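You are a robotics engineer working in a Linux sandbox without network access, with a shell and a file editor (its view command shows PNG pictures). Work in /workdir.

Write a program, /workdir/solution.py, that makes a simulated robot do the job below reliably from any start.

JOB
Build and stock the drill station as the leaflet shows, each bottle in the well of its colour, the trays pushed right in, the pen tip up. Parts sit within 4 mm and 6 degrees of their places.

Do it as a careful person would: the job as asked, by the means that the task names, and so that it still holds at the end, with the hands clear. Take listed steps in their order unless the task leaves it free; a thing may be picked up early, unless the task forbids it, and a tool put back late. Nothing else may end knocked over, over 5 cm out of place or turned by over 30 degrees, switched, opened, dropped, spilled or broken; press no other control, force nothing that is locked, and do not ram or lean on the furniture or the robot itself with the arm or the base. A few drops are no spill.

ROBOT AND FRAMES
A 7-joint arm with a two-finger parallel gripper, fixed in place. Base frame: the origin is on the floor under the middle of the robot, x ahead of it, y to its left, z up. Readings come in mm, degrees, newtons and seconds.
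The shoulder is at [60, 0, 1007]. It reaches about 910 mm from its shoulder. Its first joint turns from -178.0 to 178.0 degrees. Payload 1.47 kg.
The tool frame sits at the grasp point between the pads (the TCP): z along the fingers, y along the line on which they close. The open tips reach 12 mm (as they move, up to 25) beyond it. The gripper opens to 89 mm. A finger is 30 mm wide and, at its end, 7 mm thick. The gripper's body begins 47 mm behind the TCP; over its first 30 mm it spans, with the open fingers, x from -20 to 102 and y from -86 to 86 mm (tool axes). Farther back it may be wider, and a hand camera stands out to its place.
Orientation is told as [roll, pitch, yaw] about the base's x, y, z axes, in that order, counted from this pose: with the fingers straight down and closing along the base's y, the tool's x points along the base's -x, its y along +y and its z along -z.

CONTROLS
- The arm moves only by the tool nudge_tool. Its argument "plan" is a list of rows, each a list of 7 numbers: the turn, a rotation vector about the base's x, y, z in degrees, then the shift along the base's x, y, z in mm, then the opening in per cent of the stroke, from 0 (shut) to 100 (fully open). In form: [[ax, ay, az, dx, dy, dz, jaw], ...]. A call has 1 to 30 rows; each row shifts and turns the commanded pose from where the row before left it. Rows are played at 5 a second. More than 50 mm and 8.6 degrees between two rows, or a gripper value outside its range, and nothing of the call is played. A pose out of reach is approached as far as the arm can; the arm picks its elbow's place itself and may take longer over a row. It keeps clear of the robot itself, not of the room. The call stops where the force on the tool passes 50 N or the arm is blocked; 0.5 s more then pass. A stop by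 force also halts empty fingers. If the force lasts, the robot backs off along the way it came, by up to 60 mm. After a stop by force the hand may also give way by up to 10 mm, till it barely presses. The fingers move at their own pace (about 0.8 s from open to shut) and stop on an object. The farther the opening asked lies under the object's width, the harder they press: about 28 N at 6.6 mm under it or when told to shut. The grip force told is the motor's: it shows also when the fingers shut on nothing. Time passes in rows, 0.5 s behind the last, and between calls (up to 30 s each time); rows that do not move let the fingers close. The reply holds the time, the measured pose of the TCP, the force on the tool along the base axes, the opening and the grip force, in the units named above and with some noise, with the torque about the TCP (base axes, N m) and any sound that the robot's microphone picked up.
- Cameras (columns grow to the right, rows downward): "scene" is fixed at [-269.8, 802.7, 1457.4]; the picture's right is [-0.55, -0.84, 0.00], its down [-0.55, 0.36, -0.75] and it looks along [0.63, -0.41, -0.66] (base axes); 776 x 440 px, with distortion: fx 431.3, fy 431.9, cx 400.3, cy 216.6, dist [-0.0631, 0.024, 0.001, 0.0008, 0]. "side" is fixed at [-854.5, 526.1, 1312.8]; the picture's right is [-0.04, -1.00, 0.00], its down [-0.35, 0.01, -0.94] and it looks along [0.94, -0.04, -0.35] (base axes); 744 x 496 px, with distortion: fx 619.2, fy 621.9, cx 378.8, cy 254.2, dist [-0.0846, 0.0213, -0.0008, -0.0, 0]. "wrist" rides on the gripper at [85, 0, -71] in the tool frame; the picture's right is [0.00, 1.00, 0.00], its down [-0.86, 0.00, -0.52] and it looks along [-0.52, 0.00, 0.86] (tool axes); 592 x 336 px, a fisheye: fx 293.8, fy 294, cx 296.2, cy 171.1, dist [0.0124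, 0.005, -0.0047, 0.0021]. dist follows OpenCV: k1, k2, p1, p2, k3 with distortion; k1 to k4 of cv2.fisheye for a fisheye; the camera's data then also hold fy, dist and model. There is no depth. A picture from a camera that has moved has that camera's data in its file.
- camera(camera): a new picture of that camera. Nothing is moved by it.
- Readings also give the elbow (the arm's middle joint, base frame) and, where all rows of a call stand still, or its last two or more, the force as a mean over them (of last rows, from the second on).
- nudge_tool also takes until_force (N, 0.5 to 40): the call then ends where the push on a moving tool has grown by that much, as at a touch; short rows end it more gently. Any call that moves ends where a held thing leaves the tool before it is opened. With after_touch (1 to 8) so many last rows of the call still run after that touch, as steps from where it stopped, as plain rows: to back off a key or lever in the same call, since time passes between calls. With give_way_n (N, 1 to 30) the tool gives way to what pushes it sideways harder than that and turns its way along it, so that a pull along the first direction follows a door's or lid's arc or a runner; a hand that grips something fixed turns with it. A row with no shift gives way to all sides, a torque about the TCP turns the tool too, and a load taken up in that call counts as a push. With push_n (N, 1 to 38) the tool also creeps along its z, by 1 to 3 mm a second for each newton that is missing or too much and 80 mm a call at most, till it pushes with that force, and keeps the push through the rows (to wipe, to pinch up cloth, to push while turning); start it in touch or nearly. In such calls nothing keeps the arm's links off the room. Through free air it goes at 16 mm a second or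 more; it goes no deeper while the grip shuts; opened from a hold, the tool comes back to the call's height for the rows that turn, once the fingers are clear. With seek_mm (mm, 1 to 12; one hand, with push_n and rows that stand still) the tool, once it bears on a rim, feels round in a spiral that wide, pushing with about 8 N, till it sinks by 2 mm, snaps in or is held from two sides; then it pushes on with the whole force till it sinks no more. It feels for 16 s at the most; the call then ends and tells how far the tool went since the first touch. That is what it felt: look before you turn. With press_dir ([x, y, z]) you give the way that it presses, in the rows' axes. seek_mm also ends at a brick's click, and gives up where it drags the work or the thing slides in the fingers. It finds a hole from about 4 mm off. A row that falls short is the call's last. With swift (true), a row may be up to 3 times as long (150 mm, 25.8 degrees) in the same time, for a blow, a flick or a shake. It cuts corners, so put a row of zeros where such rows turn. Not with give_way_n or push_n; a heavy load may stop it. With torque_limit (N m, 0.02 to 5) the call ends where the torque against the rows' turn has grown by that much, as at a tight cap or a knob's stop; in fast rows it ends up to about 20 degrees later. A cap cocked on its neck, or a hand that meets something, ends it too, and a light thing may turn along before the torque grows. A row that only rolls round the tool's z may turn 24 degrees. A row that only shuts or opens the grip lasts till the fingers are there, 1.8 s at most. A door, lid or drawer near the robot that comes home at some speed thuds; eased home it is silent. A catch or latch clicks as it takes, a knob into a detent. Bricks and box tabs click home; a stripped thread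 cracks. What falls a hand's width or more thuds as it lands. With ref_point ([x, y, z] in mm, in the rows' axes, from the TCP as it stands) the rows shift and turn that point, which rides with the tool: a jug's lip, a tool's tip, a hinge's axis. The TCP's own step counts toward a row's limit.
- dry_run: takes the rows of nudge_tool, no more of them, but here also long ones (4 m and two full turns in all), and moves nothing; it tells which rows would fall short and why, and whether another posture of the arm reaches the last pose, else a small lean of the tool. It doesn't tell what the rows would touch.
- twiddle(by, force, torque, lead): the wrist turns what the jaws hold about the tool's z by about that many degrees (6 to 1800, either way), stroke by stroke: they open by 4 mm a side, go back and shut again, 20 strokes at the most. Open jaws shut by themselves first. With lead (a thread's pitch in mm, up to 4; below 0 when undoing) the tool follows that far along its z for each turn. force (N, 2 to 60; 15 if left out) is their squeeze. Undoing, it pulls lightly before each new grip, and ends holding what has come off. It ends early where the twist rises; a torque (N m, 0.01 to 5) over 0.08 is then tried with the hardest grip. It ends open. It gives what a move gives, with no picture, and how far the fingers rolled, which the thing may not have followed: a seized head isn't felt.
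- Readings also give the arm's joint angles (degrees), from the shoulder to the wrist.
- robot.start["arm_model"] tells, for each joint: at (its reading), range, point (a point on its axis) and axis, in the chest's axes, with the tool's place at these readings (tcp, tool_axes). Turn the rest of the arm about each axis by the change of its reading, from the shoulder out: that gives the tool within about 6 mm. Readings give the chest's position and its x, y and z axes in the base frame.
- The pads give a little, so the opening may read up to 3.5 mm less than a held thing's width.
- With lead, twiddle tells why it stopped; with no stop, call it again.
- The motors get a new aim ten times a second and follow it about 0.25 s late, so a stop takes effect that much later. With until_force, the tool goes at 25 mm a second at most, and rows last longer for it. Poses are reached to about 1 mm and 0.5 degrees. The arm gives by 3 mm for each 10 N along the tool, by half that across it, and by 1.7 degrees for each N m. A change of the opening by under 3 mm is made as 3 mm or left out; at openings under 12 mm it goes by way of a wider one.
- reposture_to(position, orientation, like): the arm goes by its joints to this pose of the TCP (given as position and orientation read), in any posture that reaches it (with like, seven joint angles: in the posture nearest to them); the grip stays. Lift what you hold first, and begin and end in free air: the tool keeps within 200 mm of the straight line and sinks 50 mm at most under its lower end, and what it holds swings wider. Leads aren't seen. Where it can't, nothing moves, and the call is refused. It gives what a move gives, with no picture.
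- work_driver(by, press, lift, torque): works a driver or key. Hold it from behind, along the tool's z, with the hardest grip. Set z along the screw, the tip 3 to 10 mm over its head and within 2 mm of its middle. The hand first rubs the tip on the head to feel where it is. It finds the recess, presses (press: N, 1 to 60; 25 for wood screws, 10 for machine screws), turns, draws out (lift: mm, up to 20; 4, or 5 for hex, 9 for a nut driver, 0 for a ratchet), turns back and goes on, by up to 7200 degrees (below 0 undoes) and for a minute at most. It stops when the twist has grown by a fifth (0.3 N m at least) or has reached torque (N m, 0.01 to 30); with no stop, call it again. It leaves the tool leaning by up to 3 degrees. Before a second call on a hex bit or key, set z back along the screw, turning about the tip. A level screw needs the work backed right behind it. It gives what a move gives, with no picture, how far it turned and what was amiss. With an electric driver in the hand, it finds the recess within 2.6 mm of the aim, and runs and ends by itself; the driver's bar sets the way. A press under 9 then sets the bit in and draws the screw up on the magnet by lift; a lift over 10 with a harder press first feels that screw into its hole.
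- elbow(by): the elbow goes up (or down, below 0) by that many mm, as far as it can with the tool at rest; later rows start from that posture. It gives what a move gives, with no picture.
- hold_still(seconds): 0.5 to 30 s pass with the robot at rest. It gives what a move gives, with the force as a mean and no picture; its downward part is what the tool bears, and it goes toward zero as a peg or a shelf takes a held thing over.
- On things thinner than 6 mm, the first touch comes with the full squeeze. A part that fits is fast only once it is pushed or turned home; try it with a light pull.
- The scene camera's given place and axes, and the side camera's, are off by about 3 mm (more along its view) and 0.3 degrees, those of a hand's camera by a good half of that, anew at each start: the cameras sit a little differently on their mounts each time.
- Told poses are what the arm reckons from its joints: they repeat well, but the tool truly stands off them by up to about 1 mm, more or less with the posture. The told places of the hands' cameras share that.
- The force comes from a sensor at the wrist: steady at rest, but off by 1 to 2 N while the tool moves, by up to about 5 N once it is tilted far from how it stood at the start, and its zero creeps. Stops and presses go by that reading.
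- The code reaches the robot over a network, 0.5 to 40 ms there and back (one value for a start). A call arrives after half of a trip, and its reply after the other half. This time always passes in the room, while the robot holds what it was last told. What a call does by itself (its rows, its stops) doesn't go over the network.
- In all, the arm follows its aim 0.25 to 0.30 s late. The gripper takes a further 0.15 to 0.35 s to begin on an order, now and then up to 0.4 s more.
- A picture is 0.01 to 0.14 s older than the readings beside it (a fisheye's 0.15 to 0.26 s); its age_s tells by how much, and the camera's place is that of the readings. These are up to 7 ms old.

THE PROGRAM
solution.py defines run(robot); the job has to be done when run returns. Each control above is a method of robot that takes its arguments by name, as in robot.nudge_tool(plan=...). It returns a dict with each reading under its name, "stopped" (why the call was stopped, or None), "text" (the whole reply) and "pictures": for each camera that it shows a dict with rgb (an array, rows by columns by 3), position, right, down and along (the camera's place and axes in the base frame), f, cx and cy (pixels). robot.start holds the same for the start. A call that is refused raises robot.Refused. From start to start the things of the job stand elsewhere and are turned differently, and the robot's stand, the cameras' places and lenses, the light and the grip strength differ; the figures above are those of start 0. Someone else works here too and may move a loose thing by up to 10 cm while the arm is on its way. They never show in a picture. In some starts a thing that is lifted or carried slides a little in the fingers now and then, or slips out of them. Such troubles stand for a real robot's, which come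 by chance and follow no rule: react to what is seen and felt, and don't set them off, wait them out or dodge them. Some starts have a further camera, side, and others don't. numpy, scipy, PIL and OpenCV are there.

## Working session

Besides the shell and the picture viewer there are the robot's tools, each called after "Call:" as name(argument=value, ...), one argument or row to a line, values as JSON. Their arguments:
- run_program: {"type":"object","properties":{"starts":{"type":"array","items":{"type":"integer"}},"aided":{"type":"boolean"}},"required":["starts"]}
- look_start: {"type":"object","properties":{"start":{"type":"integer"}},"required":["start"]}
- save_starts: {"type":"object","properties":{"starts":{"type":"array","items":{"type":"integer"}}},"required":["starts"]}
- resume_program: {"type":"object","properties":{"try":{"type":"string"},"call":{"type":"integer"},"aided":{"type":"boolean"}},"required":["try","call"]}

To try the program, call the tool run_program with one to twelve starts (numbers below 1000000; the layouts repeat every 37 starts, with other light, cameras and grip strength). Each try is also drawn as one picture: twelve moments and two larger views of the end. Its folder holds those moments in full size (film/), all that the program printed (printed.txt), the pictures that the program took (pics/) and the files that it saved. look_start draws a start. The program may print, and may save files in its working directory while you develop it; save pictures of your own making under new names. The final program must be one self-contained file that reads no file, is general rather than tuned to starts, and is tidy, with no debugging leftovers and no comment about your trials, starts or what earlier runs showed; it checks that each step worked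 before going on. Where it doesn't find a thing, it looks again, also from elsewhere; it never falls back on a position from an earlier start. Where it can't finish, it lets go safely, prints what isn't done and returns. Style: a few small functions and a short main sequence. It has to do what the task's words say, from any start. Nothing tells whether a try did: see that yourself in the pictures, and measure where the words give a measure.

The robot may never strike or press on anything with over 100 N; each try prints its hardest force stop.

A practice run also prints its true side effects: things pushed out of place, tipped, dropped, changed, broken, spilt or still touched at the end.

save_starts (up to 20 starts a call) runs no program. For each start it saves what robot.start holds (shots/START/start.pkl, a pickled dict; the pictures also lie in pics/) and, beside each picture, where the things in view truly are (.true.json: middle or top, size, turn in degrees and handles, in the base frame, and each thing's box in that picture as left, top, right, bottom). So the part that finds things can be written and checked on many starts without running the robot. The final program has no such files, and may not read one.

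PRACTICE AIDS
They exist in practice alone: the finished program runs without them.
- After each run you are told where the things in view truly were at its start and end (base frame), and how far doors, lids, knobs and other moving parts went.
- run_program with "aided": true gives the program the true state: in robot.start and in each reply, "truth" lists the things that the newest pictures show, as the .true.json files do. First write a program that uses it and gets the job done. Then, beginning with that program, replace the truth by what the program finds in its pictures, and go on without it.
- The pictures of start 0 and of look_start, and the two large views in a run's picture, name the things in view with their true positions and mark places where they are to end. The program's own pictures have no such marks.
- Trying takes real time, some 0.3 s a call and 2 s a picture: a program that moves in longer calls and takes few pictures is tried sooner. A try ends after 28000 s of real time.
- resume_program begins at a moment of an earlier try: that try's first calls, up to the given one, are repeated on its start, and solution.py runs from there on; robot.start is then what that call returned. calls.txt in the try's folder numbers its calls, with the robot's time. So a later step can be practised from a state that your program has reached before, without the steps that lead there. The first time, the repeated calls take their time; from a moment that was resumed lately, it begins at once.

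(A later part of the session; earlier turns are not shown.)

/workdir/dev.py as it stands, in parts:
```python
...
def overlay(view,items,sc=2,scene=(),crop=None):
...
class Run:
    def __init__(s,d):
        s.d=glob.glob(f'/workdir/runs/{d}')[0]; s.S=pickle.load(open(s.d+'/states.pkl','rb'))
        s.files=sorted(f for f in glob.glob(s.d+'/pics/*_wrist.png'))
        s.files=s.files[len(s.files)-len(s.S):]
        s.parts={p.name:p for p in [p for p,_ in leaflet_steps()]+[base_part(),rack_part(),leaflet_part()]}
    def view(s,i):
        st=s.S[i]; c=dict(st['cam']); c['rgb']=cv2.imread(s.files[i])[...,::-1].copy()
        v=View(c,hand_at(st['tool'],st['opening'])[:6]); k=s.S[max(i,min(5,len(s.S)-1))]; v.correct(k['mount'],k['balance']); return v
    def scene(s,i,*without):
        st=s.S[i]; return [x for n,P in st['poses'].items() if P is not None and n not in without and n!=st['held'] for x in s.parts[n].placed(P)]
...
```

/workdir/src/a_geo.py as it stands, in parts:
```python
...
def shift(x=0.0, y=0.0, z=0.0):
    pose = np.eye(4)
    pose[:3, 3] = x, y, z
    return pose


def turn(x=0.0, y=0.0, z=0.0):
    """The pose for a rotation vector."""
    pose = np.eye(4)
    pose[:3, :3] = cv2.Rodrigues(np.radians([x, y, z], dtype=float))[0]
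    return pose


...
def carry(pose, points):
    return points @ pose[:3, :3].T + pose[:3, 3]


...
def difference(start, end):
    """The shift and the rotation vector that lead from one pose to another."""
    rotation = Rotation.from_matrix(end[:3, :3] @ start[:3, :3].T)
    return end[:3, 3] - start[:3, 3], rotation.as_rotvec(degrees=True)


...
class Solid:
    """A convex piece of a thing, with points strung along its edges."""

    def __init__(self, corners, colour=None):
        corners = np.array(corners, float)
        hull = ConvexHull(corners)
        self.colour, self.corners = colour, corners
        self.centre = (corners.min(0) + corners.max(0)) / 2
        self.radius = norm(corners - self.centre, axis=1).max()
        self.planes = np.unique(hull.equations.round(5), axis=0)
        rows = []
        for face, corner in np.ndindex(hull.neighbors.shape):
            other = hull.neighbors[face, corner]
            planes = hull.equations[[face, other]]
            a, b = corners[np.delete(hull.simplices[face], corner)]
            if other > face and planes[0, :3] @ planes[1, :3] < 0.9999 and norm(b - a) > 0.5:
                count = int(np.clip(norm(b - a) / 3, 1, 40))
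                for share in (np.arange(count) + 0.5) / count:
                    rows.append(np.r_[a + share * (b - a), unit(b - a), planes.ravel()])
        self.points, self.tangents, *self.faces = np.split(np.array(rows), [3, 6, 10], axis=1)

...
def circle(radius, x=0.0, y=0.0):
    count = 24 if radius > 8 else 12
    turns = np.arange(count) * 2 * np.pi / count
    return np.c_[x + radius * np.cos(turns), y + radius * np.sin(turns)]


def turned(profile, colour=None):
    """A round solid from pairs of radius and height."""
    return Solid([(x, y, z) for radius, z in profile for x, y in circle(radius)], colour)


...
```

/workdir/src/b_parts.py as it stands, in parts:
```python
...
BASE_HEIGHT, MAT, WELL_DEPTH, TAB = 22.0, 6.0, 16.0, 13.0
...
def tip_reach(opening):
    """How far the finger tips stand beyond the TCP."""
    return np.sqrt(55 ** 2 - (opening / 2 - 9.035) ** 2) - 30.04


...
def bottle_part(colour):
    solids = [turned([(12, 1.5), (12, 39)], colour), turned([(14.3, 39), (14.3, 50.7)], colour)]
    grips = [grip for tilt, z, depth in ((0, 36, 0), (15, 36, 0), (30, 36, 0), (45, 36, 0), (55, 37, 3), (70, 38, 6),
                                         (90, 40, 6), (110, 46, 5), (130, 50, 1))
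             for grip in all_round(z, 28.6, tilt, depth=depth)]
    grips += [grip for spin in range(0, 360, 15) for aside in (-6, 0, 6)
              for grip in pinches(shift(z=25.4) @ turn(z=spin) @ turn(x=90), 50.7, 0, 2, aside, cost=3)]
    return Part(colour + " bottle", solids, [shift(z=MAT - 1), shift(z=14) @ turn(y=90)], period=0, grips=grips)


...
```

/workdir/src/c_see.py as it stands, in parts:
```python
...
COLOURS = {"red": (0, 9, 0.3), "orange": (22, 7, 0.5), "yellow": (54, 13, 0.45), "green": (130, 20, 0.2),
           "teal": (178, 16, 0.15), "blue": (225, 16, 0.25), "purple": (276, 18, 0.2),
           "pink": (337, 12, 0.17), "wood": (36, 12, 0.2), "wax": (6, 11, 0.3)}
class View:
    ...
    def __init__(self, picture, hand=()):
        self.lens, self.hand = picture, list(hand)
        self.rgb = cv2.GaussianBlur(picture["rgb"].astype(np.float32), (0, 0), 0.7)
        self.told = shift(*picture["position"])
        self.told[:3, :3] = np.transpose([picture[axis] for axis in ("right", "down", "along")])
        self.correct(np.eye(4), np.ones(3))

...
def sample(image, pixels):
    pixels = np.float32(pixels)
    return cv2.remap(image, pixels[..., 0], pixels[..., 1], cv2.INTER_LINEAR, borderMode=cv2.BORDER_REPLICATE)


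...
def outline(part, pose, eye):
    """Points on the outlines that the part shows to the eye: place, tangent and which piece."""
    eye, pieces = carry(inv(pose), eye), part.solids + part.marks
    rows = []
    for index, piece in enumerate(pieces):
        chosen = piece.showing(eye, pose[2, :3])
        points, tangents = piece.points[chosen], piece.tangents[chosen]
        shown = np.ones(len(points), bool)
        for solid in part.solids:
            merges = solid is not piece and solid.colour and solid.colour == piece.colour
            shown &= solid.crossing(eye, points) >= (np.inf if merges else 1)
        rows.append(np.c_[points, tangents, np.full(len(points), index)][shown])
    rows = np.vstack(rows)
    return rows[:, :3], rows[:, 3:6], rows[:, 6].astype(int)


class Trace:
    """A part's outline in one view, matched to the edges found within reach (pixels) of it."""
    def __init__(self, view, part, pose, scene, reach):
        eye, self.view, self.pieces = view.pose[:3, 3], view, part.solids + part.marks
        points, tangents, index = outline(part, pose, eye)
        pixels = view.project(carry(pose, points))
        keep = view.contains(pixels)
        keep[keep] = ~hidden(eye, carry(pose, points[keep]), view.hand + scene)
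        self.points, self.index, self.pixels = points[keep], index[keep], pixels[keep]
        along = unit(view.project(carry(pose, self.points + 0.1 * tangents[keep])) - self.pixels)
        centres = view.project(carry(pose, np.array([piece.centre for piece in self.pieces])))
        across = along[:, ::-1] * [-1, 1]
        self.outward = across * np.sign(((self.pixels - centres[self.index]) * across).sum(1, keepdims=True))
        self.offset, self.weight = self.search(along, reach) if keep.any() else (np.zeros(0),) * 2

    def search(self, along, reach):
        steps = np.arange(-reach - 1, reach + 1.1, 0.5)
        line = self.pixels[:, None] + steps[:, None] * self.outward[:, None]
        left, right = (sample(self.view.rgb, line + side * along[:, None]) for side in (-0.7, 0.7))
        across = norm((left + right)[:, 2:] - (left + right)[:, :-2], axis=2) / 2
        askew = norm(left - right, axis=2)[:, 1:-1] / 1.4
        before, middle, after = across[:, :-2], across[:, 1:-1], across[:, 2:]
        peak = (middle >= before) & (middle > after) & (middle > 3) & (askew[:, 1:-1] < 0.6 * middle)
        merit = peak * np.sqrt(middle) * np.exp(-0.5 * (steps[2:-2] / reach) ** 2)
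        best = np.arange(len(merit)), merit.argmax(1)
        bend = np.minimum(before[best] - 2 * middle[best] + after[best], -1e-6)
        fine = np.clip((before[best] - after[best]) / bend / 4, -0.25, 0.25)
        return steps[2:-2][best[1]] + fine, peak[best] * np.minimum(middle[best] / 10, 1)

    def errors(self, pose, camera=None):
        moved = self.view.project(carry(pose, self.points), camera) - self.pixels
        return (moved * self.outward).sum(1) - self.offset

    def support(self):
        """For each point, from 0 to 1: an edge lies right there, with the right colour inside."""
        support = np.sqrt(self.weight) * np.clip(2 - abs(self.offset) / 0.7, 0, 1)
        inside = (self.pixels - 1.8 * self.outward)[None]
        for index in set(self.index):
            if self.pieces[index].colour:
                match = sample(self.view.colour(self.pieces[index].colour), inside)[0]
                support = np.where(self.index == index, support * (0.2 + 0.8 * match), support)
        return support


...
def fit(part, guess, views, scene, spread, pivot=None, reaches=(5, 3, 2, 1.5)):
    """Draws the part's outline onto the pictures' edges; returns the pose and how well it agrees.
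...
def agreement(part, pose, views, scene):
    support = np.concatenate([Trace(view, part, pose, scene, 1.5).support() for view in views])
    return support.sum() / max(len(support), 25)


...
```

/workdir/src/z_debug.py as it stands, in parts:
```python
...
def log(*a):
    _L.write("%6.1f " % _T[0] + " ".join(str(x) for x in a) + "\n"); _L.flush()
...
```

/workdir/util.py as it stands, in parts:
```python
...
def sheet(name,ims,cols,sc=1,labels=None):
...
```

```bash
cd /workdir; sed -n 40,110p runs/007_start0/log.txt | cut -c1-190
```

```text
  82.0    swing [-404.4, -70.0, 127.5] err [-1.1, -0.3, -0.0] [0.1, 0.0, -0.0] F [-0.3, -0.1, -0.2] w 44.1 J[87.0, 44.0, 1.0, 66.0, -1.0, 70.0, 35.0] dJ 1  
  82.0  fit take red bottle pic 13 score 0.52 d [-0.2, -0.2, 0.1] [0.0, -0.0, -0.1]
  83.3    glide [-403.0, -68.0, 127.8] err [1.6, 0.5, 0.3] [0.1, -0.1, 0.1] F [-0.1, -0.1, -0.5] w 44.1 J0,34  
  84.1    glide [-404.6, -70.2, 127.4] err [-1.0, -0.2, -0.1] [0.1, -0.1, 0.1] F [-0.3, -0.3, -0.4] w 44.1 J0,34  
  84.9    glide [-403.5, -68.8, 126.9] err [0.7, 0.2, -0.6] [-0.4, 0.3, 0.1] F [0.0, 0.0, -0.1] w 44.1 J0,34  
  85.7    glide [-403.7, -70.0, 127.2] err [-0.2, -0.7, -0.3] [0.0, 0.0, 0.1] F [-0.3, 0.4, -0.5] w 44.1 J0,34  
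  86.5    glide [-404.1, -68.7, 128.0] err [0.3, 0.6, 0.5] [0.0, 0.0, 0.1] F [-0.1, -0.1, -0.2] w 44.1 J0,34  
  89.9    glide [-404.3, -68.9, 76.2] err [-0.0, 0.6, 0.6] [0.0, 0.0, 0.1] F [0.0, 0.0, 0.0] w 44.1 J-1,35 {'until_force': 5} 
  89.9  fit take red bottle pic 14 score 0.55 d [-0.1, -0.6, 0.1] [0.0, -0.0, -0.1]
  91.3    glide [-404.2, -69.8, 76.6] err [-0.1, 0.2, 0.4] [0.1, 0.0, -0.3] F [0.1, -0.2, 0.0] w 44.1 J-1,35  
  93.7    glide [-404.0, -70.1, 43.1] err [-0.1, -0.1, -0.6] [0.0, 0.0, -0.3] F [-0.2, -0.3, -0.1] w 44.1 J-1,35 {'until_force': 5} 
  94.5    glide [-403.6, -70.0, 43.3] err [0.3, -0.3, -0.4] [-0.2, -0.4, 0.2] F [-0.3, -0.1, 0.0] w 44.1 J-1,35  
  95.3    glide [-404.6, -70.2, 44.0] err [-0.6, 0.2, 0.3] [0.1, 0.1, 0.2] F [-0.2, -0.1, -0.3] w 44.1 J-1,35  
  96.1    glide [-404.0, -69.3, 44.3] err [0.4, 0.5, 0.6] [0.1, 0.1, -0.3] F [-0.4, 0.1, -0.2] w 44.1 J-1,35  
  96.9    glide [-403.7, -70.2, 43.0] err [0.1, -0.4, -0.7] [0.0, 0.0, 0.2] F [-0.3, -0.1, -0.1] w 44.1 J-1,35  
  97.7    glide [-403.8, -70.3, 44.0] err [-0.1, -0.4, 0.3] [0.0, 0.0, 0.2] F [-0.2, -0.1, -0.1] w 44.1 J-1,35  
  99.7    grip 0 -> 28.5 27.8 F [-0.3, 0.0, 0.2]
 101.2    glide [-404.5, -70.1, 64.2] err [-0.4, 0.6, 0.0] [-0.1, -0.1, -0.0] F [0.1, 0.1, -0.2] w 28.5 J-1,35  
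 102.6    glide [-403.6, -69.7, 128.4] err [0.4, -0.1, 0.7] [-0.1, 0.1, -0.3] F [-0.2, 0.1, -0.4] w 28.5 J-1,35  
 105.0    swing [-121.1, 2.3, 129.0] err [0.1, 0.3, 0.3] [0.1, -0.0, 0.1] F [-0.4, -0.1, -0.3] w 28.5 J[61.0, 32.0, -0.0, 85.0, 0.0, 62.0, 116.0] dJ 0  
 105.0  fit regauge red bottle pic 15 score 0.46 d [-0.3, -0.1, 0.2] [-0.2, -0.9, -0.0]
 105.0  fit track_base base pic 15 score 0.99 d [-0.4, 0.0, 0.0] [-0.0, -0.0, 0.1]
 108.8    glide [-120.4, 1.8, 69.1] err [-0.0, -0.3, 0.1] [-0.4, -0.2, 0.1] F [-0.1, -0.1, -0.4] w 28.5 J0,115 {'until_force': 6} 
 109.6    glide [-120.6, 2.1, 69.5] err [-0.0, 0.1, 0.5] [0.4, -0.0, -0.4] F [-0.2, 0.1, -0.4] w 28.5 J1,115  
 110.4    glide [-120.7, 2.0, 67.9] err [-0.1, -0.0, -1.1] [-0.1, 0.3, 0.1] F [-0.2, 0.0, -0.2] w 28.5 J1,114  
 111.2    glide [-120.9, 2.2, 69.2] err [-0.2, 0.3, 0.2] [-0.1, 0.3, 0.1] F [-0.2, -0.1, -0.1] w 28.5 J1,114  
 111.2  fit regauge red bottle pic 16 score 0.47 d [1.2, -0.2, 0.7] [-0.5, -1.7, 0.0]
 111.2  fit track_base base pic 16 score 0.97 d [-0.6, -0.0, -0.0] [-0.0, -0.0, 0.0]
 112.6    glide [-120.2, 2.2, 64.3] err [0.5, -0.2, 1.1] [-0.0, -0.5, -0.4] F [-0.1, -0.2, -0.3] w 28.5 J2,114  
 113.4    glide [-120.9, 1.8, 62.7] err [-0.3, -0.1, -0.5] [0.3, -0.1, 0.1] F [-0.1, 0.0, 0.0] w 28.5 J2,113  
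 114.2    glide [-120.9, 2.0, 62.8] err [-0.1, 0.1, -0.4] [-0.1, 0.1, 0.2] F [-0.1, 0.0, -0.3] w 28.5 J2,113  
 115.0    glide [-120.8, 1.8, 62.7] err [-0.2, -0.1, -0.5] [-0.2, 0.2, 0.2] F [-0.1, -0.1, -0.3] w 28.5 J2,113  
 115.8    glide [-121.0, 1.9, 63.6] err [-0.3, 0.1, 0.4] [0.3, -0.1, -0.4] F [-0.2, 0.0, -0.1] w 28.5 J2,114  
 118.3    glide [-119.7, 2.2, 58.7] err [0.9, -0.5, 5.5] [-0.3, 0.2, 0.2] F [-0.1, -0.5, 0.3] w 28.5 J2,113 {'until_force': 4} stopped in row 10: the force on the tool changed by as much as 
 119.1    glide [-121.1, 1.6, 62.4] err [-1.1, 0.4, -0.8] [0.1, -0.1, 0.1] F [-0.1, 0.1, -0.2] w 28.5 J2,113  
 119.9    glide [-119.8, 3.1, 63.7] err [0.8, 0.7, 0.5] [0.2, -0.1, -0.4] F [-0.2, 0.0, -0.4] w 28.5 J2,113  
 120.7    glide [-120.0, 1.7, 63.7] err [-0.2, -0.2, 0.5] [-0.3, 0.2, 0.2] F [-0.3, 0.0, -0.3] w 28.5 J2,113  
 121.5    glide [-120.0, 1.8, 62.8] err [-0.2, -0.1, -0.4] [0.2, -0.1, 0.1] F [-0.2, -0.2, 0.3] w 28.5 J2,113  
 122.3    glide [-120.0, 2.0, 63.0] err [0.0, 0.0, -0.2] [-0.3, 0.2, -0.4] F [-0.1, -0.4, -0.1] w 28.5 J2,113  
 124.9    glide [-119.5, 1.8, 53.6] err [0.2, -0.4, 0.4] [0.2, -0.1, 0.1] F [-0.2, -0.3, -0.5] w 28.5 J2,113 {'until_force': 4} 
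 128.2    glide [-119.6, 2.1, 44.8] err [0.3, -0.2, 3.6] [0.2, -0.1, 0.1] F [0.2, -0.3, 0.8] w 28.5 J2,113 {'until_force': 6} stopped in row 13: the force on the tool changed by as much as w
 129.2    grip 38.6 -> 38.0 0.1 F [0.1, -0.1, 0.2]
 130.7    glide [-119.5, 2.0, 69.2] err [0.0, -0.0, -0.5] [0.1, -0.1, -0.0] F [0.0, -0.2, -0.1] w 38.0 J2,113  
 131.8    glide [-119.7, 2.2, 127.9] err [0.0, 0.3, -0.3] [-0.2, 0.1, 0.0] F [-0.5, 0.3, -0.3] w 38.0 J2,113  
 131.8  fit sits red bottle pic 17 score 0.88 d [-0.0, 0.5, -0.0] [-0.2, -0.0, 0.0]
 131.8 PLAN orange bottle  lean 0/0 cost 0.0 w 28.6 [9.0, 29.0, 0.0, 91.0, 0.0, 61.0, 34.0] [57.0, 31.0, 0.0, 88.0, 0.0, 62.0, 127.0]
 134.3    grip 44.6 -> 44.1 0.0 F [-0.1, 0.0, -0.3]
 136.8    swing [156.5, -21.0, 181.8] err [] [] F [0.0, -0.3, -0.1] w 44.1 J[34.0, 23.0, 0.0, 92.0, 2.0, 60.0, 73.0] dJ 0  
 138.3    swing [394.8, -155.9, 129.3] err [0.1, 1.0, 0.1] [-0.0, 0.2, 0.0] F [-0.1, -0.3, 0.0] w 44.1 J[10.0, 29.0, -1.0, 90.0, 1.0, 61.0, 33.0] dJ 1  
 138.3  fit take orange bottle pic 18 score 0.53 d [-0.5, -0.4, -0.0] [-0.0, -0.0, 0.2]
 140.5    glide [395.3, -158.0, 129.1] err [-0.2, -0.9, -0.2] [0.0, -0.4, -0.1] F [0.0, -0.2, 0.0] w 44.1 J0,33  
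 141.3    glide [395.4, -156.7, 129.3] err [0.7, -0.0, 0.0] [-0.1, 0.2, -0.1] F [-0.2, 0.0, -0.4] w 44.1 J0,33  
 144.7    glide [395.1, -156.7, 77.3] err [0.5, 0.2, 0.2] [-0.1, 0.3, 0.4] F [0.2, -0.1, -0.4] w 44.1 J0,32 {'until_force': 5} 
 144.7  fit take orange bottle pic 19 score 0.54 d [-0.0, -0.2, -0.1] [0.0, -0.0, -0.1]
 147.7    glide [394.5, -157.6, 45.4] err [-0.4, -0.0, 0.4] [0.4, 0.1, -0.1] F [-0.2, 0.0, -0.1] w 44.1 J1,32 {'until_force': 5} 
 149.1    grip 0 -> 28.9 27.4 F [-0.1, 0.0, -0.1]
 150.7    glide [394.3, -157.8, 65.2] err [-0.3, -0.1, -0.1] [-0.0, -0.1, 0.0] F [-0.1, -0.2, -0.2] w 28.9 J1,32  
 152.0    glide [394.3, -157.5, 128.6] err [-0.5, 0.2, -0.4] [0.0, -0.2, -0.1] F [0.0, -0.4, -0.4] w 28.9 J0,33  
 153.8    swing [176.9, -30.5, 182.3] err [] [] F [-0.1, -0.3, -0.2] w 28.9 J[32.0, 23.0, 1.0, 92.0, -0.0, 61.0, 80.0] dJ 2  
 156.3    swing [-75.1, 1.9, 128.9] err [0.6, -0.7, 0.2] [0.2, -0.2, 0.1] F [0.2, -0.2, -0.4] w 28.9 J[57.0, 31.0, 1.0, 88.0, -0.0, 61.0, 127.0] dJ 1  
 156.3  fit regauge orange bottle pic 20 score 0.64 d [-0.8, 0.2, -0.3] [-0.3, -0.5, 0.0]
 156.3  fit track_base base pic 20 score 0.98 d [0.4, 0.1, -0.1] [0.0, -0.0, 0.0]
 159.9    glide [-75.7, 2.2, 69.0] err [-0.1, 0.7, -0.2] [-0.2, 0.1, -0.3] F [-0.2, -0.4, -0.3] w 28.9 J0,126 {'until_force': 6} 
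 160.7    glide [-75.4, 1.1, 68.9] err [-0.6, -0.4, -0.3] [-0.2, 0.1, 0.2] F [0.0, -0.5, -0.2] w 28.9 J0,126  
 161.5    glide [-75.5, 2.1, 68.9] err [-0.0, 0.5, -0.3] [-0.2, 0.1, 0.2] F [0.1, -0.6, -0.1] w 28.9 J0,126  
 161.5  fit regauge orange bottle pic 21 score 0.58 d [1.2, -0.6, 0.4] [-1.2, -2.1, 0.0]
 161.5  fit track_base base pic 21 score 0.96 d [-0.3, -0.0, 0.1] [0.0, -0.0, 0.0]
 163.7    glide [-75.3, 2.2, 64.6] err [0.2, 0.5, 0.8] [0.1, 0.1, -0.5] F [-0.4, -0.1, -0.5] w 28.9 J2,124  
 164.5    glide [-75.1, 0.9, 63.3] err [-0.4, -0.6, -0.5] [0.1, 0.1, 0.2] F [-0.1, -0.2, -0.5] w 28.9 J2,124  
 165.3    glide [-75.3, 2.0, 64.3] err [0.1, 0.4, 0.5] [-0.1, -0.3, 0.2] F [0.1, -0.2, -0.5] w 28.9 J1,124  
 166.1    glide [-75.3, 1.8, 64.1] err [0.0, 0.2, 0.3] [0.2, 0.2, 0.2] F [0.2, -0.1, -0.5] w 28.9 J2,124  
```

```bash
cd /workdir; python - <<'E'
import re
def sub(f,a,b):
    s=open(f).read(); assert s.count(a)==1,(f,a,s.count(a)); open(f,'w').write(s.replace(a,b))
sub('src/a_geo.py','''    def __init__(self, corners, colour=None):
        corners = np.array(corners, float)
        hull = ConvexHull(corners)
        self.colour, self.corners = colour, corners''','''    def __init__(self, corners, colour=None, plain=1.0):
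        corners = np.array(corners, float)
        hull = ConvexHull(corners)
        self.colour, self.corners = colour, corners
        self.plain = plain      # how plainly its edges show; clear plastic hardly does''')
sub('src/a_geo.py','''def turned(profile, colour=None):
    """A round solid from pairs of radius and height."""
    return Solid([(x, y, z) for radius, z in profile for x, y in circle(radius)], colour)''','''def turned(profile, colour=None, plain=1.0):
    """A round solid from pairs of radius and height."""
    return Solid([(x, y, z) for radius, z in profile for x, y in circle(radius)], colour, plain)''')
sub('src/b_parts.py','turned([(12, 1.5), (12, 39)], colour), turned','turned([(13.3, 0), (13.3, 39)], colour, plain=0.25), turned')
sub('src/c_see.py','merges = solid is not piece and solid.colour and solid.colour == piece.colour','merges = solid is not piece and solid.colour and (solid.colour, solid.plain) == (piece.colour, piece.plain)')
sub('src/c_see.py','''        self.offset, self.weight = self.search(along, reach) if keep.any() else (np.zeros(0),) * 2
''','''        self.grain = np.maximum(0.6 * view.lens["f"] / norm(carry(pose, self.points) - eye, axis=1), 1)
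        self.plain = np.array([piece.plain for piece in self.pieces])[self.index]
        self.offset, self.strength = self.search(along, reach) if keep.any() else (np.zeros(0),) * 2
        self.weight = self.strength * self.plain
''')
sub('src/c_see.py','''        line = self.pixels[:, None] + steps[:, None] * self.outward[:, None]
        left, right = (sample(self.view.rgb, line + side * along[:, None]) for side in (-0.7, 0.7))''','''        outward, along = (way[:, None] * self.grain[:, None, None] for way in (self.outward, along))
        line = self.pixels[:, None] + steps[:, None] * outward
        left, right = (sample(self.view.rgb, line + side * along) for side in (-0.7, 0.7))''')
sub('src/c_see.py','return (moved * self.outward).sum(1) - self.offset','return (moved * self.outward).sum(1) / self.grain - self.offset')
sub('src/c_see.py','''        support = np.sqrt(self.weight) * np.clip(2 - abs(self.offset) / 0.7, 0, 1)
        inside = (self.pixels - 1.8 * self.outward)[None]''','''        support = np.sqrt(self.strength) * np.clip(2 - abs(self.offset) / 0.7, 0, 1)
        inside = (self.pixels - 1.8 * self.grain[:, None] * self.outward)[None]''')
sub('src/c_see.py','''    support = np.concatenate([Trace(view, part, pose, scene, 1.5).support() for view in views])
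    return support.sum() / max(len(support), 25)''','''    traces = [Trace(view, part, pose, scene, 1.5) for view in views]
    return sum(trace.support() @ trace.plain for trace in traces) / max(sum(trace.plain.sum() for trace in traces), 20)''')
E
cat > t10.py <<'E'
from dev import *
ims=[];L=[]
for d in ('007_start0','007_start1'):
    R=Run(d)
    for i,st in enumerate(R.S):
        for n,g,P,x in st['fits']:
            if 'bottle' in n:
                p=R.parts[n]; v=R.view(i); sc=R.scene(i,n)
                if st['why']=='regauge': Q,s=fit(p,g,[v],sc,(3,1,3,.5,4,1.5),st['tool']@shift(z=tip_reach(st['opening'])-6))
                else: Q,s=fit(p,g,[v],sc,(5,5,1,.3,.3,5))
                neg=max(fit(p,shift(*o)@g,[v],sc,(5,5,1,.3,.3,5))[1] for o in ((30,0),(-30,0),(0,30),(0,-30)))
                dd=difference(g@shift(*p.middle),Q@shift(*p.middle))
                print(i,st['why'],n,'%.2f -> %.2f  neg %.2f'%(x,s,neg),dd[0].round(1),dd[1].round(1))
                if s<.62: ims.append(overlay(v,[(p,Q)],3,sc,30)[:400,:400]);L.append('%s %.2f'%(st['why'],s))
sheet('a',ims[:12],4,1,L)
E
python t10.py | awk '{printf "%s | ", $0; if (NR%2==0) print ""}'
```

```text
13 take red bottle 0.52 -> 0.77  neg 0.05 [-0.3  0.   0.1] [ 0. -0.  0.] | 14 take red bottle 0.55 -> 0.75  neg 0.08 [-0.4 -0.2  0.2] [ 0. -0. -0.] | 
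15 regauge red bottle 0.46 -> 0.64  neg 0.06 [-0.4  0.2  0.2] [-0.2 -0.2 -0. ] | 16 regauge red bottle 0.47 -> 0.83  neg 0.07 [0.3 0.2 0. ] [0.3 0.2 0. ] | 
17 assemble red bottle 0.88 -> 0.91  neg 0.16 [ 0.3  0.7 -0. ] [-0.  -0.   0.1] | 18 take orange bottle 0.53 -> 0.84  neg 0.03 [-0.8  0.1 -0.1] [-0.  -0.   0.1] | 
19 take orange bottle 0.54 -> 0.85  neg 0.08 [-0.4 -0.  -0.1] [-0.  -0.  -0.1] | 20 regauge orange bottle 0.64 -> 0.71  neg 0.18 [-0.5  0.9 -0.2] [-0.1 -0.  -0. ] | 
21 regauge orange bottle 0.58 -> 0.73  neg 0.14 [ 0.   0.2 -0.3] [ 0. -0. -0.] | 22 assemble orange bottle 0.85 -> 0.87  neg 0.10 [0.1 0.5 0.1] [0.  0.  0.2] | 
23 take yellow bottle 0.98 -> 1.00  neg 0.04 [ 0.2 -0.1  0.1] [-0.   0.  -0.1] | 24 take yellow bottle 0.89 -> 0.98  neg 0.05 [0.  0.  0.2] [ 0.  -0.   0.1] | 
25 regauge yellow bottle 0.90 -> 0.95  neg 0.16 [0.6 0.1 0.3] [ 0.3 -0.3 -0.1] | 26 regauge yellow bottle 0.86 -> 0.95  neg 0.11 [-0.3 -0.2 -0.4] [-0.3  0.4  0.1] | 
27 assemble yellow bottle 0.96 -> 0.96  neg 0.06 [-0.2  0.5 -0.1] [-0.   0.  -0.1] | 28 take green bottle 0.58 -> 0.78  neg 0.07 [-0.9  0.4  0.1] [-0. -0. -0.] | 
29 take green bottle 0.47 -> 0.73  neg 0.09 [-0.3 -0.1 -0. ] [-0. -0.  0.] | 30 regauge green bottle 0.19 -> 0.41  neg 0.07 [-0.6  0.6 -0.6] [-0.2 -0.1 -0. ] | 
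31 regauge green bottle 0.29 -> 0.43  neg 0.07 [-0.2  0.8 -0.4] [-0.3 -0.1 -0. ] | 32 assemble green bottle 0.80 -> 0.77  neg 0.10 [-0.1  0.4 -0.1] [-0. -0.  0.] | 
33 take teal bottle 0.53 -> 0.77  neg 0.06 [-0.3 -0.1  0.1] [ 0. -0. -0.] | 34 take teal bottle 0.36 -> 0.54  neg 0.06 [-0.4 -0.6  0.2] [-0.   0.   0.2] | 
37 take teal bottle 0.67 -> 0.81  neg 0.08 [ 0.1 -0.3  0.1] [-0.  -0.  -0.1] | 38 take teal bottle 0.49 -> 0.72  neg 0.06 [0.3 0.5 0.1] [-0.   0.   0.2] | 
39 regauge teal bottle 0.27 -> 0.62  neg 0.19 [ 0.6  0.4 -0.1] [-0.1  0.4 -0. ] | 40 regauge teal bottle 0.31 -> 0.53  neg 0.11 [ 0.6  0.1 -0.5] [-0.2  0.5 -0. ] | 
41 assemble teal bottle 0.85 -> 0.86  neg 0.15 [0.6 0.5 0. ] [-0.   0.  -0.1] | 42 take blue bottle 0.51 -> 0.48  neg 0.10 [-0.3  0.3 -0. ] [-0. -0. -1.] | 
43 take blue bottle 0.36 -> 0.42  neg 0.08 [ 0.2  0.3 -0.1] [ 0.   0.  -0.1] | 46 take blue bottle 0.49 -> 0.50  neg 0.10 [-0.4 -0.2 -0. ] [-0.  -0.  -0.7] | 
47 take blue bottle 0.36 -> 0.41  neg 0.04 [ 0.5  0.3 -0. ] [ 0.   0.  -0.7] | 50 take blue bottle 0.50 -> 0.57  neg 0.08 [-1.7  1.  -0. ] [-0.  -0.  -0.9] | 
51 take blue bottle 0.37 -> 0.53  neg 0.10 [ 0.1 -0.5 -0. ] [-0.  -0.  -0.6] | 54 take blue bottle 0.50 -> 0.38  neg 0.21 [ 0.2 -1.6 -0.1] [0.  0.  0.5] | 
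55 take blue bottle 0.33 -> 0.56  neg 0.18 [-0.8 -0.1 -0. ] [-0.  -0.   0.8] | 58 take blue bottle 0.57 -> 0.57  neg 0.09 [-1.9  1.  -0. ] [-0.  -0.  -0.9] | 
59 take blue bottle 0.38 -> 0.53  neg 0.11 [ 0.7 -0.4 -0. ] [ 0.   0.  -0.4] | 62 take blue bottle 0.52 -> 0.56  neg 0.09 [-1.7  1.2 -0. ] [-0.  -0.  -1.5] | 
63 take blue bottle 0.38 -> 0.51  neg 0.12 [ 0.5 -0.3 -0.1] [ 0.   0.  -0.2] | 13 take red bottle 0.52 -> 0.78  neg 0.05 [ 0.1 -0.8  0.1] [ 0. -0.  0.] | 
14 take red bottle 0.53 -> 0.78  neg 0.06 [ 0.1 -0.2  0.1] [0.  0.  0.1] | 15 regauge red bottle 0.42 -> 0.73  neg 0.07 [ 0.  -0.2  0.9] [0.5 0.2 0. ] | 
16 regauge red bottle 0.43 -> 0.79  neg 0.12 [ 0.2 -0.3  0.3] [ 0.3  0.1 -0. ] | 17 assemble red bottle 0.73 -> 0.79  neg 0.06 [-0.3 -0.4  0. ] [ 0.  0. -0.] | 
18 take orange bottle 0.46 -> 0.70  neg 0.03 [-0.1  0.   0.1] [-0.  0. -0.] | 19 take orange bottle 0.53 -> 0.85  neg 0.05 [-0.3 -0.3  0. ] [ 0. -0. -0.] | 
20 regauge orange bottle 0.50 -> 0.66  neg 0.16 [ 0.1 -0.1 -0. ] [0.7 0.2 0. ] | 21 regauge orange bottle 0.54 -> 0.73  neg 0.18 [ 0.3  0.1 -0.7] [ 0.2  0.  -0. ] | 
22 assemble orange bottle 0.83 -> 0.86  neg 0.08 [-0.1  0.9  0.1] [-0. -0.  0.] | 23 take yellow bottle 0.43 -> 0.70  neg 0.06 [0.6 0.1 0.1] [0. 0. 0.] | 
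24 take yellow bottle 0.48 -> 0.76  neg 0.06 [-1.4 -0.9  0.1] [ 0.  -0.   0.1] | 25 regauge yellow bottle 0.39 -> 0.61  neg 0.06 [0.7 0.9 0. ] [0. 0. 0.] | 
26 regauge yellow bottle 0.45 -> 0.78  neg 0.11 [ 0.   0.1 -0.2] [-0.3  0.2  0. ] | 27 assemble yellow bottle 0.74 -> 0.79  neg 0.16 [-0.4 -0.2  0.1] [ 0.  0. -0.] | 
28 take green bottle 0.55 -> 0.83  neg 0.07 [-0.   0.4  0. ] [-0. -0. -0.] | 29 take green bottle 0.49 -> 0.71  neg 0.04 [-0.3 -0.1  0.1] [-0. -0.  0.] | 
30 regauge green bottle 0.25 -> 0.54  neg 0.11 [-0.   0.5 -0.3] [ 0.3 -0.   0. ] | 31 regauge green bottle 0.35 -> 0.57  neg 0.27 [-0.1  0.4 -0.3] [-0.4  0.1  0. ] | 
32 assemble green bottle 0.72 -> 0.81  neg 0.08 [0.3 1.1 0.1] [-0.  0. -0.] | 33 take teal bottle 0.32 -> 0.75  neg 0.05 [ 0.3 -1.1  0.1] [ 0. -0. -0.] | 
36 take teal bottle 0.52 -> 0.74  neg 0.04 [-0.2 -0.4 -0. ] [ 0.   0.  -0.1] | 37 take teal bottle 0.48 -> 0.67  neg 0.05 [-0.  -0.2 -0. ] [-0.   0.   0.1] | 
38 regauge teal bottle 0.25 -> 0.39  neg 0.07 [-0.8  0.6 -0.8] [-0.2  0.3  0. ] | 39 regauge teal bottle 0.29 -> 0.44  neg 0.08 [-0.4 -0.4 -0.3] [ 0.3 -0.5  0. ] | 
40 assemble teal bottle 0.79 -> 0.74  neg 0.13 [-0.5 -0.   0. ] [-0.  -0.   0.1] | 41 take blue bottle 0.64 -> 0.50  neg 0.19 [-0.5  0.2 -0.1] [0.  0.  0.7] | 
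42 take blue bottle 0.57 -> 0.56  neg 0.18 [-0.1  0.6 -0. ] [-0.  -0.   0.7] | 43 regauge blue bottle 0.30 -> 0.56  neg 0.17 [-0.1  0.1  1. ] [-0.7  0.  -0.2] | 
46 take blue bottle 0.46 -> 0.59  neg 0.21 [ 0.2 -0.4  0. ] [-0.   0.   0.1] | 47 take blue bottle 0.35 -> 0.68  neg 0.10 [-0.4 -0.2  0.2] [-0.   0.   0.1] | 
50 take blue bottle 0.55 -> 0.63  neg 0.22 [-0.3 -0.   0.1] [-0.   0.   0.7] | 51 take blue bottle 0.43 -> 0.70  neg 0.12 [0.1 0.2 0.5] [-0.   0.   0.3] | 
52 regauge blue bottle 0.95 -> 1.00  neg 0.35 [-0.5 -0.2 -0.8] [ 0.3 -0.3  0. ] | 53 regauge blue bottle 0.98 -> 1.00  neg 0.23 [-0.   0.1 -0.1] [ 0.1 -0.1  0. ] | 
54 assemble blue bottle 0.82 -> 0.76  neg 0.21 [-0.   0.2 -0.1] [-0.  -0.  -0.2] | 55 take purple bottle 0.49 -> 0.74  neg 0.05 [-0.3  0.3  0. ] [-0. -0. -0.] | 
56 take purple bottle 0.38 -> 0.62  neg 0.03 [-0.1  0.1  0.1] [-0.  -0.   0.1] | 59 take purple bottle 0.48 -> 0.68  neg 0.04 [-0.6  0.4  0.1] [-0. -0.  0.] | 
60 take purple bottle 0.30 -> 0.45  neg 0.05 [ 0.  -0.1  0.1] [ 0. -0.  0.] | 63 take purple bottle 0.48 -> 0.73  neg 0.03 [-0.2  0.2  0.1] [-0.  -0.  -0.1] | 
64 take purple bottle 0.28 -> 0.42  neg 0.06 [-0.4 -0.3  0. ] [-0.  -0.  -0.1] | 67 take purple bottle 0.29 -> 0.71  neg 0.04 [0.5 1.5 0.1] [-0.   0.  -0.1] | 
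70 take purple bottle 0.46 -> 0.73  neg 0.03 [0.1 1.5 0.1] [-0.  -0.   0.1] | 71 take purple bottle 0.38 -> 0.61  neg 0.04 [0.  0.4 0.1] [-0.  -0.   0.1] | 
74 take purple bottle 0.30 -> 0.71  neg 0.04 [0.6 1.7 0.1] [-0.  0. -0.] | 
```

View /workdir/v/a.png

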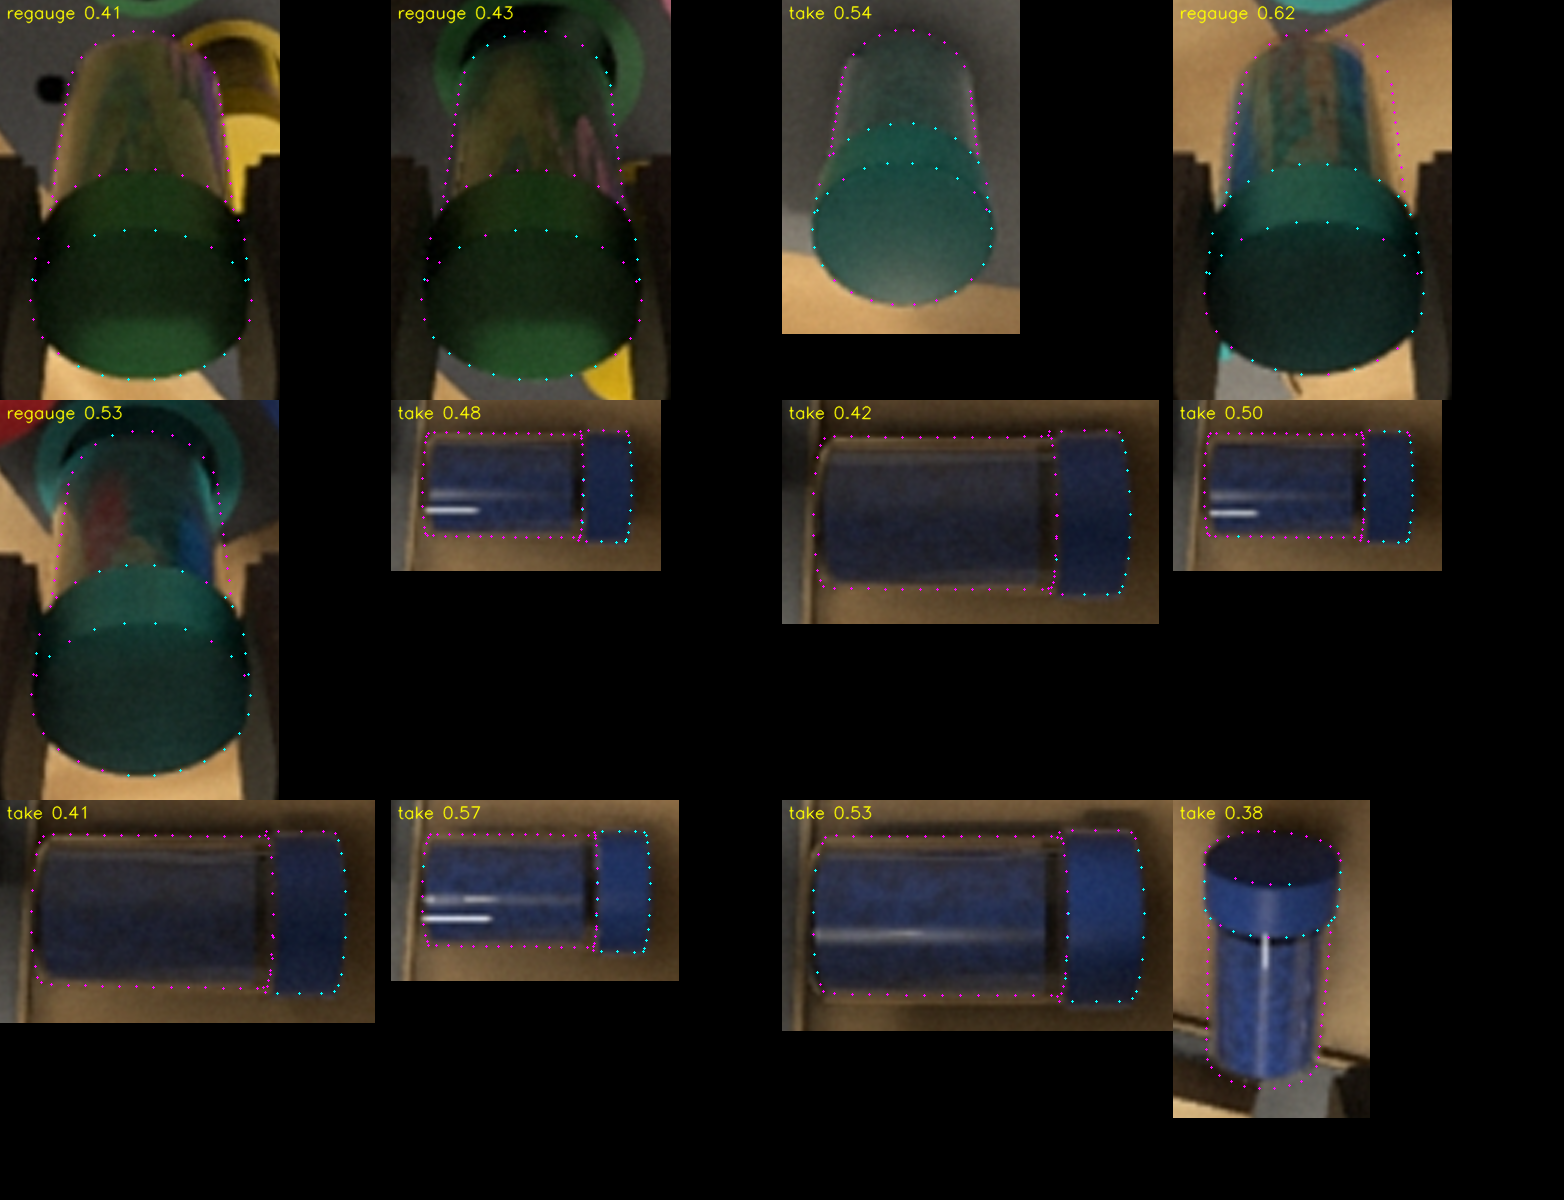

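```bash
cd /workdir; cat > ed.py <<'E'
def sub(f,a,b,n=1):
    f='/workdir/src/'+f; s=open(f).read(); assert s.count(a)==n,(f,a,s.count(a)); open(f,'w').write(s.replace(a,b))
def between(f,a,b,new):
    f='/workdir/src/'+f; s=open(f).read(); i=s.index(a); j=s.index(b,i+1) if b else len(s); open(f,'w').write(s[:i]+new+s[j:])
E
python - <<'E'
from ed import *
sub('b_parts.py','''[turned([(13.3, 0), (13.3, 39)], colour, plain=0.25), turned([(14.3, 39), (14.3, 50.7)], colour)]''','''[turned([(11.8, 1.5), (11.8, 35)], colour, plain=0.25), turned([(14.3, 38.3), (14.3, 50.7)], colour)]
    glass = turned([(13.3, 0), (13.3, 38.3)], plain=0.15)''')
sub('b_parts.py','''[shift(z=MAT - 1), shift(z=14) @ turn(y=90)], period=0, grips=grips)''','''[shift(z=MAT - 1), shift(z=14) @ turn(y=90)], [glass], 0, grips)''')
sub('c_see.py','''        self.told = shift(*picture["position"])''','''        self.tones = 150 * np.log(self.rgb + 50)     # edges in the shade count as much as those in the light
        self.told = shift(*picture["position"])''')
sub('c_see.py','sample(self.view.rgb, line + side * along)','sample(self.view.tones, line + side * along)')
E
python t10.py > /tmp/o.txt; python - <<'E'
import numpy as np
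L=[l.split() for l in open('/tmp/o.txt')]
for w in ('take','regauge','assemble'):
    s=np.array([(float(l[6]),float(l[8])) for l in L if l[1]==w]); print(w,np.sort(s[:,0])[:8],np.median(s[:,0]),np.sort(s[:,1])[-5:])
E
grep regauge /tmp/o.txt | cut -c1-100 | head -24
```

```text
take [0.39 0.4  0.41 0.41 0.41 0.42 0.45 0.47] 0.74 [0.2  0.2  0.2  0.2  0.22]
regauge [0.4  0.44 0.47 0.48 0.54 0.56 0.57 0.62] 0.72 [0.21 0.21 0.26 0.33 0.35]
assemble [0.71 0.75 0.81 0.83 0.85 0.85 0.86 0.88] 0.85 [0.13 0.15 0.18 0.21 0.23]
15 regauge red bottle 0.46 -> 0.72  neg 0.15 [-0.4  0.2 -0. ] [-0.9 -0.6 -0. ]
16 regauge red bottle 0.47 -> 0.84  neg 0.16 [-0.1  0.6 -0.5] [0.1 0.1 0. ]
20 regauge orange bottle 0.64 -> 0.74  neg 0.21 [-0.5  0.7 -0.3] [-0.3 -0.1 -0. ]
21 regauge orange bottle 0.58 -> 0.66  neg 0.21 [ 0.   0.2 -0.3] [-0.2 -0.1 -0. ]
25 regauge yellow bottle 0.90 -> 0.93  neg 0.19 [0.7 0.2 0.5] [ 0.4 -0.4 -0.1]
26 regauge yellow bottle 0.86 -> 0.93  neg 0.11 [-0.2 -0.2 -0.2] [ 0. -0.  0.]
30 regauge green bottle 0.19 -> 0.47  neg 0.12 [-0.6  0.8 -0.8] [-0.7 -0.3 -0. ]
31 regauge green bottle 0.29 -> 0.44  neg 0.09 [-0.   0.5 -0.2] [-0.5 -0.2  0. ]
39 regauge teal bottle 0.27 -> 0.62  neg 0.13 [-0.1  0.2 -0.7] [-0.1  0.3 -0. ]
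40 regauge teal bottle 0.31 -> 0.54  neg 0.13 [ 0.1 -0.1 -1. ] [-0.1  0.3 -0. ]
15 regauge red bottle 0.42 -> 0.73  neg 0.13 [ 0.1 -0.3  0.7] [1.  0.3 0. ]
16 regauge red bottle 0.43 -> 0.78  neg 0.15 [ 0.2 -0.3  0.2] [0.5 0.1 0. ]
20 regauge orange bottle 0.50 -> 0.71  neg 0.14 [-0.1  0.1 -0. ] [1.3 0.4 0. ]
21 regauge orange bottle 0.54 -> 0.74  neg 0.17 [ 0.1  0.1 -0.7] [ 0.6  0.1 -0. ]
25 regauge yellow bottle 0.39 -> 0.68  neg 0.10 [ 0.7  0.9 -0.3] [-0.5  0.3  0.1]
26 regauge yellow bottle 0.45 -> 0.75  neg 0.10 [-0.   0.2 -0.7] [-0.6  0.4  0. ]
30 regauge green bottle 0.25 -> 0.56  neg 0.12 [-0.   0.3 -0.6] [ 1.1 -0.3  0. ]
31 regauge green bottle 0.35 -> 0.57  neg 0.33 [-0.1  0.1 -0.7] [ 1.1 -0.3  0. ]
38 regauge teal bottle 0.25 -> 0.40  neg 0.09 [-0.4  0.8 -0.7] [ 0.2 -0.4 -0. ]
39 regauge teal bottle 0.29 -> 0.48  neg 0.12 [-0.6 -0.5 -0.5] [ 0.4 -0.7  0. ]
43 regauge blue bottle 0.30 -> 0.72  neg 0.18 [-0.3  0.1  1.1] [-0.2  0.  -0.2]
52 regauge blue bottle 0.95 -> 0.99  neg 0.35 [-0.6 -0.4 -0.2] [ 0.1 -0.2  0. ]
53 regauge blue bottle 0.98 -> 1.00  neg 0.26 [-0.2 -0.   0.6] [-0.  0.  0.]
```

```bash
cd /workdir; cat > t11.py <<'E'
from dev import *
from collections import defaultdict
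D=defaultdict(list)
for d in sys.argv[1:]:
    R=Run(d)
    for i,st in enumerate(R.S):
        for n,g,P,x in st['fits']:
            if 'bottle' in n or 'tray' in n:
                p=R.parts[n]; v=R.view(i); t=Trace(v,p,P,R.scene(i,n),1.5)
                hsv=cv2.cvtColor(v.rgb*np.float32(v.balance),cv2.COLOR_RGB2HSV)
                k=t.index==(1 if 'bottle' in n else 0)
                if k.any(): D[n.split()[0],st['why']].append(sample(hsv,(t.pixels-1.8*t.grain[:,None]*t.outward)[k][None])[0])
for k in sorted(D):
    a=np.vstack(D[k]); m=COLOURS[k[0]][0]; h=(a[:,0]-m+180)%360-180+m
    print(k,COLOURS[k[0]],'h',np.percentile(h,[10,50,90]).round(),'s',np.percentile(a[:,1],[10,50,90]).round(2),'v',np.percentile(a[:,2],[10,50,90]).round())
E
python t11.py 007_start0 007_start1
```

```text
('blue', 'assemble') (225, 16, 0.25) h [225. 225. 226.] s [0.4  0.47 0.57] v [148. 166. 180.]
('blue', 'regauge') (225, 16, 0.25) h [224. 227. 236.] s [0.34 0.42 0.66] v [ 17. 152. 194.]
('blue', 'take') (225, 16, 0.25) h [225. 233. 373.] s [0.21 0.41 0.62] v [29. 55. 94.]
('green', 'assemble') (130, 20, 0.2) h [117. 128. 131.] s [0.39 0.55 0.62] v [ 50.  73. 102.]
('green', 'regauge') (130, 20, 0.2) h [ 88. 111. 127.] s [0.5  0.59 0.75] v [11. 27. 58.]
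('green', 'take') (130, 20, 0.2) h [119. 126. 128.] s [0.32 0.43 0.55] v [40. 68. 96.]
('orange', 'assemble') (22, 7, 0.5) h [23. 24. 25.] s [0.72 0.79 0.88] v [ 89. 132. 195.]
('orange', 'regauge') (22, 7, 0.5) h [17. 23. 24.] s [0.76 0.84 0.92] v [24. 47. 93.]
('orange', 'take') (22, 7, 0.5) h [21. 23. 25.] s [0.62 0.77 0.89] v [ 70.  97. 148.]
('purple', 'take') (276, 18, 0.2) h [278. 283. 307.] s [0.31 0.45 0.55] v [32. 54. 79.]
('red', 'assemble') (0, 9, 0.3) h [-2.  1. 22.] s [0.57 0.73 0.81] v [ 79. 108. 164.]
('red', 'regauge') (0, 9, 0.3) h [-1.  4. 12.] s [0.65 0.77 0.9 ] v [20. 40. 77.]
('red', 'take') (0, 9, 0.3) h [-31.   1.  35.] s [0.56 0.68 0.77] v [ 79.  98. 115.]
('teal', 'assemble') (178, 16, 0.15) h [170. 175. 178.] s [0.51 0.59 0.72] v [ 51.  63. 104.]
('teal', 'regauge') (178, 16, 0.15) h [139. 164. 174.] s [0.35 0.56 0.71] v [12. 28. 61.]
('teal', 'take') (178, 16, 0.15) h [164. 177. 179.] s [0.41 0.54 0.63] v [ 62.  92. 114.]
('yellow', 'assemble') (54, 13, 0.45) h [45. 46. 47.] s [0.61 0.66 0.79] v [134. 157. 231.]
('yellow', 'regauge') (54, 13, 0.45) h [42. 46. 51.] s [0.55 0.76 0.9 ] v [ 38.  97. 242.]
('yellow', 'take') (54, 13, 0.45) h [43. 46. 49.] s [0.54 0.75 0.91] v [ 86. 134. 240.]
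```

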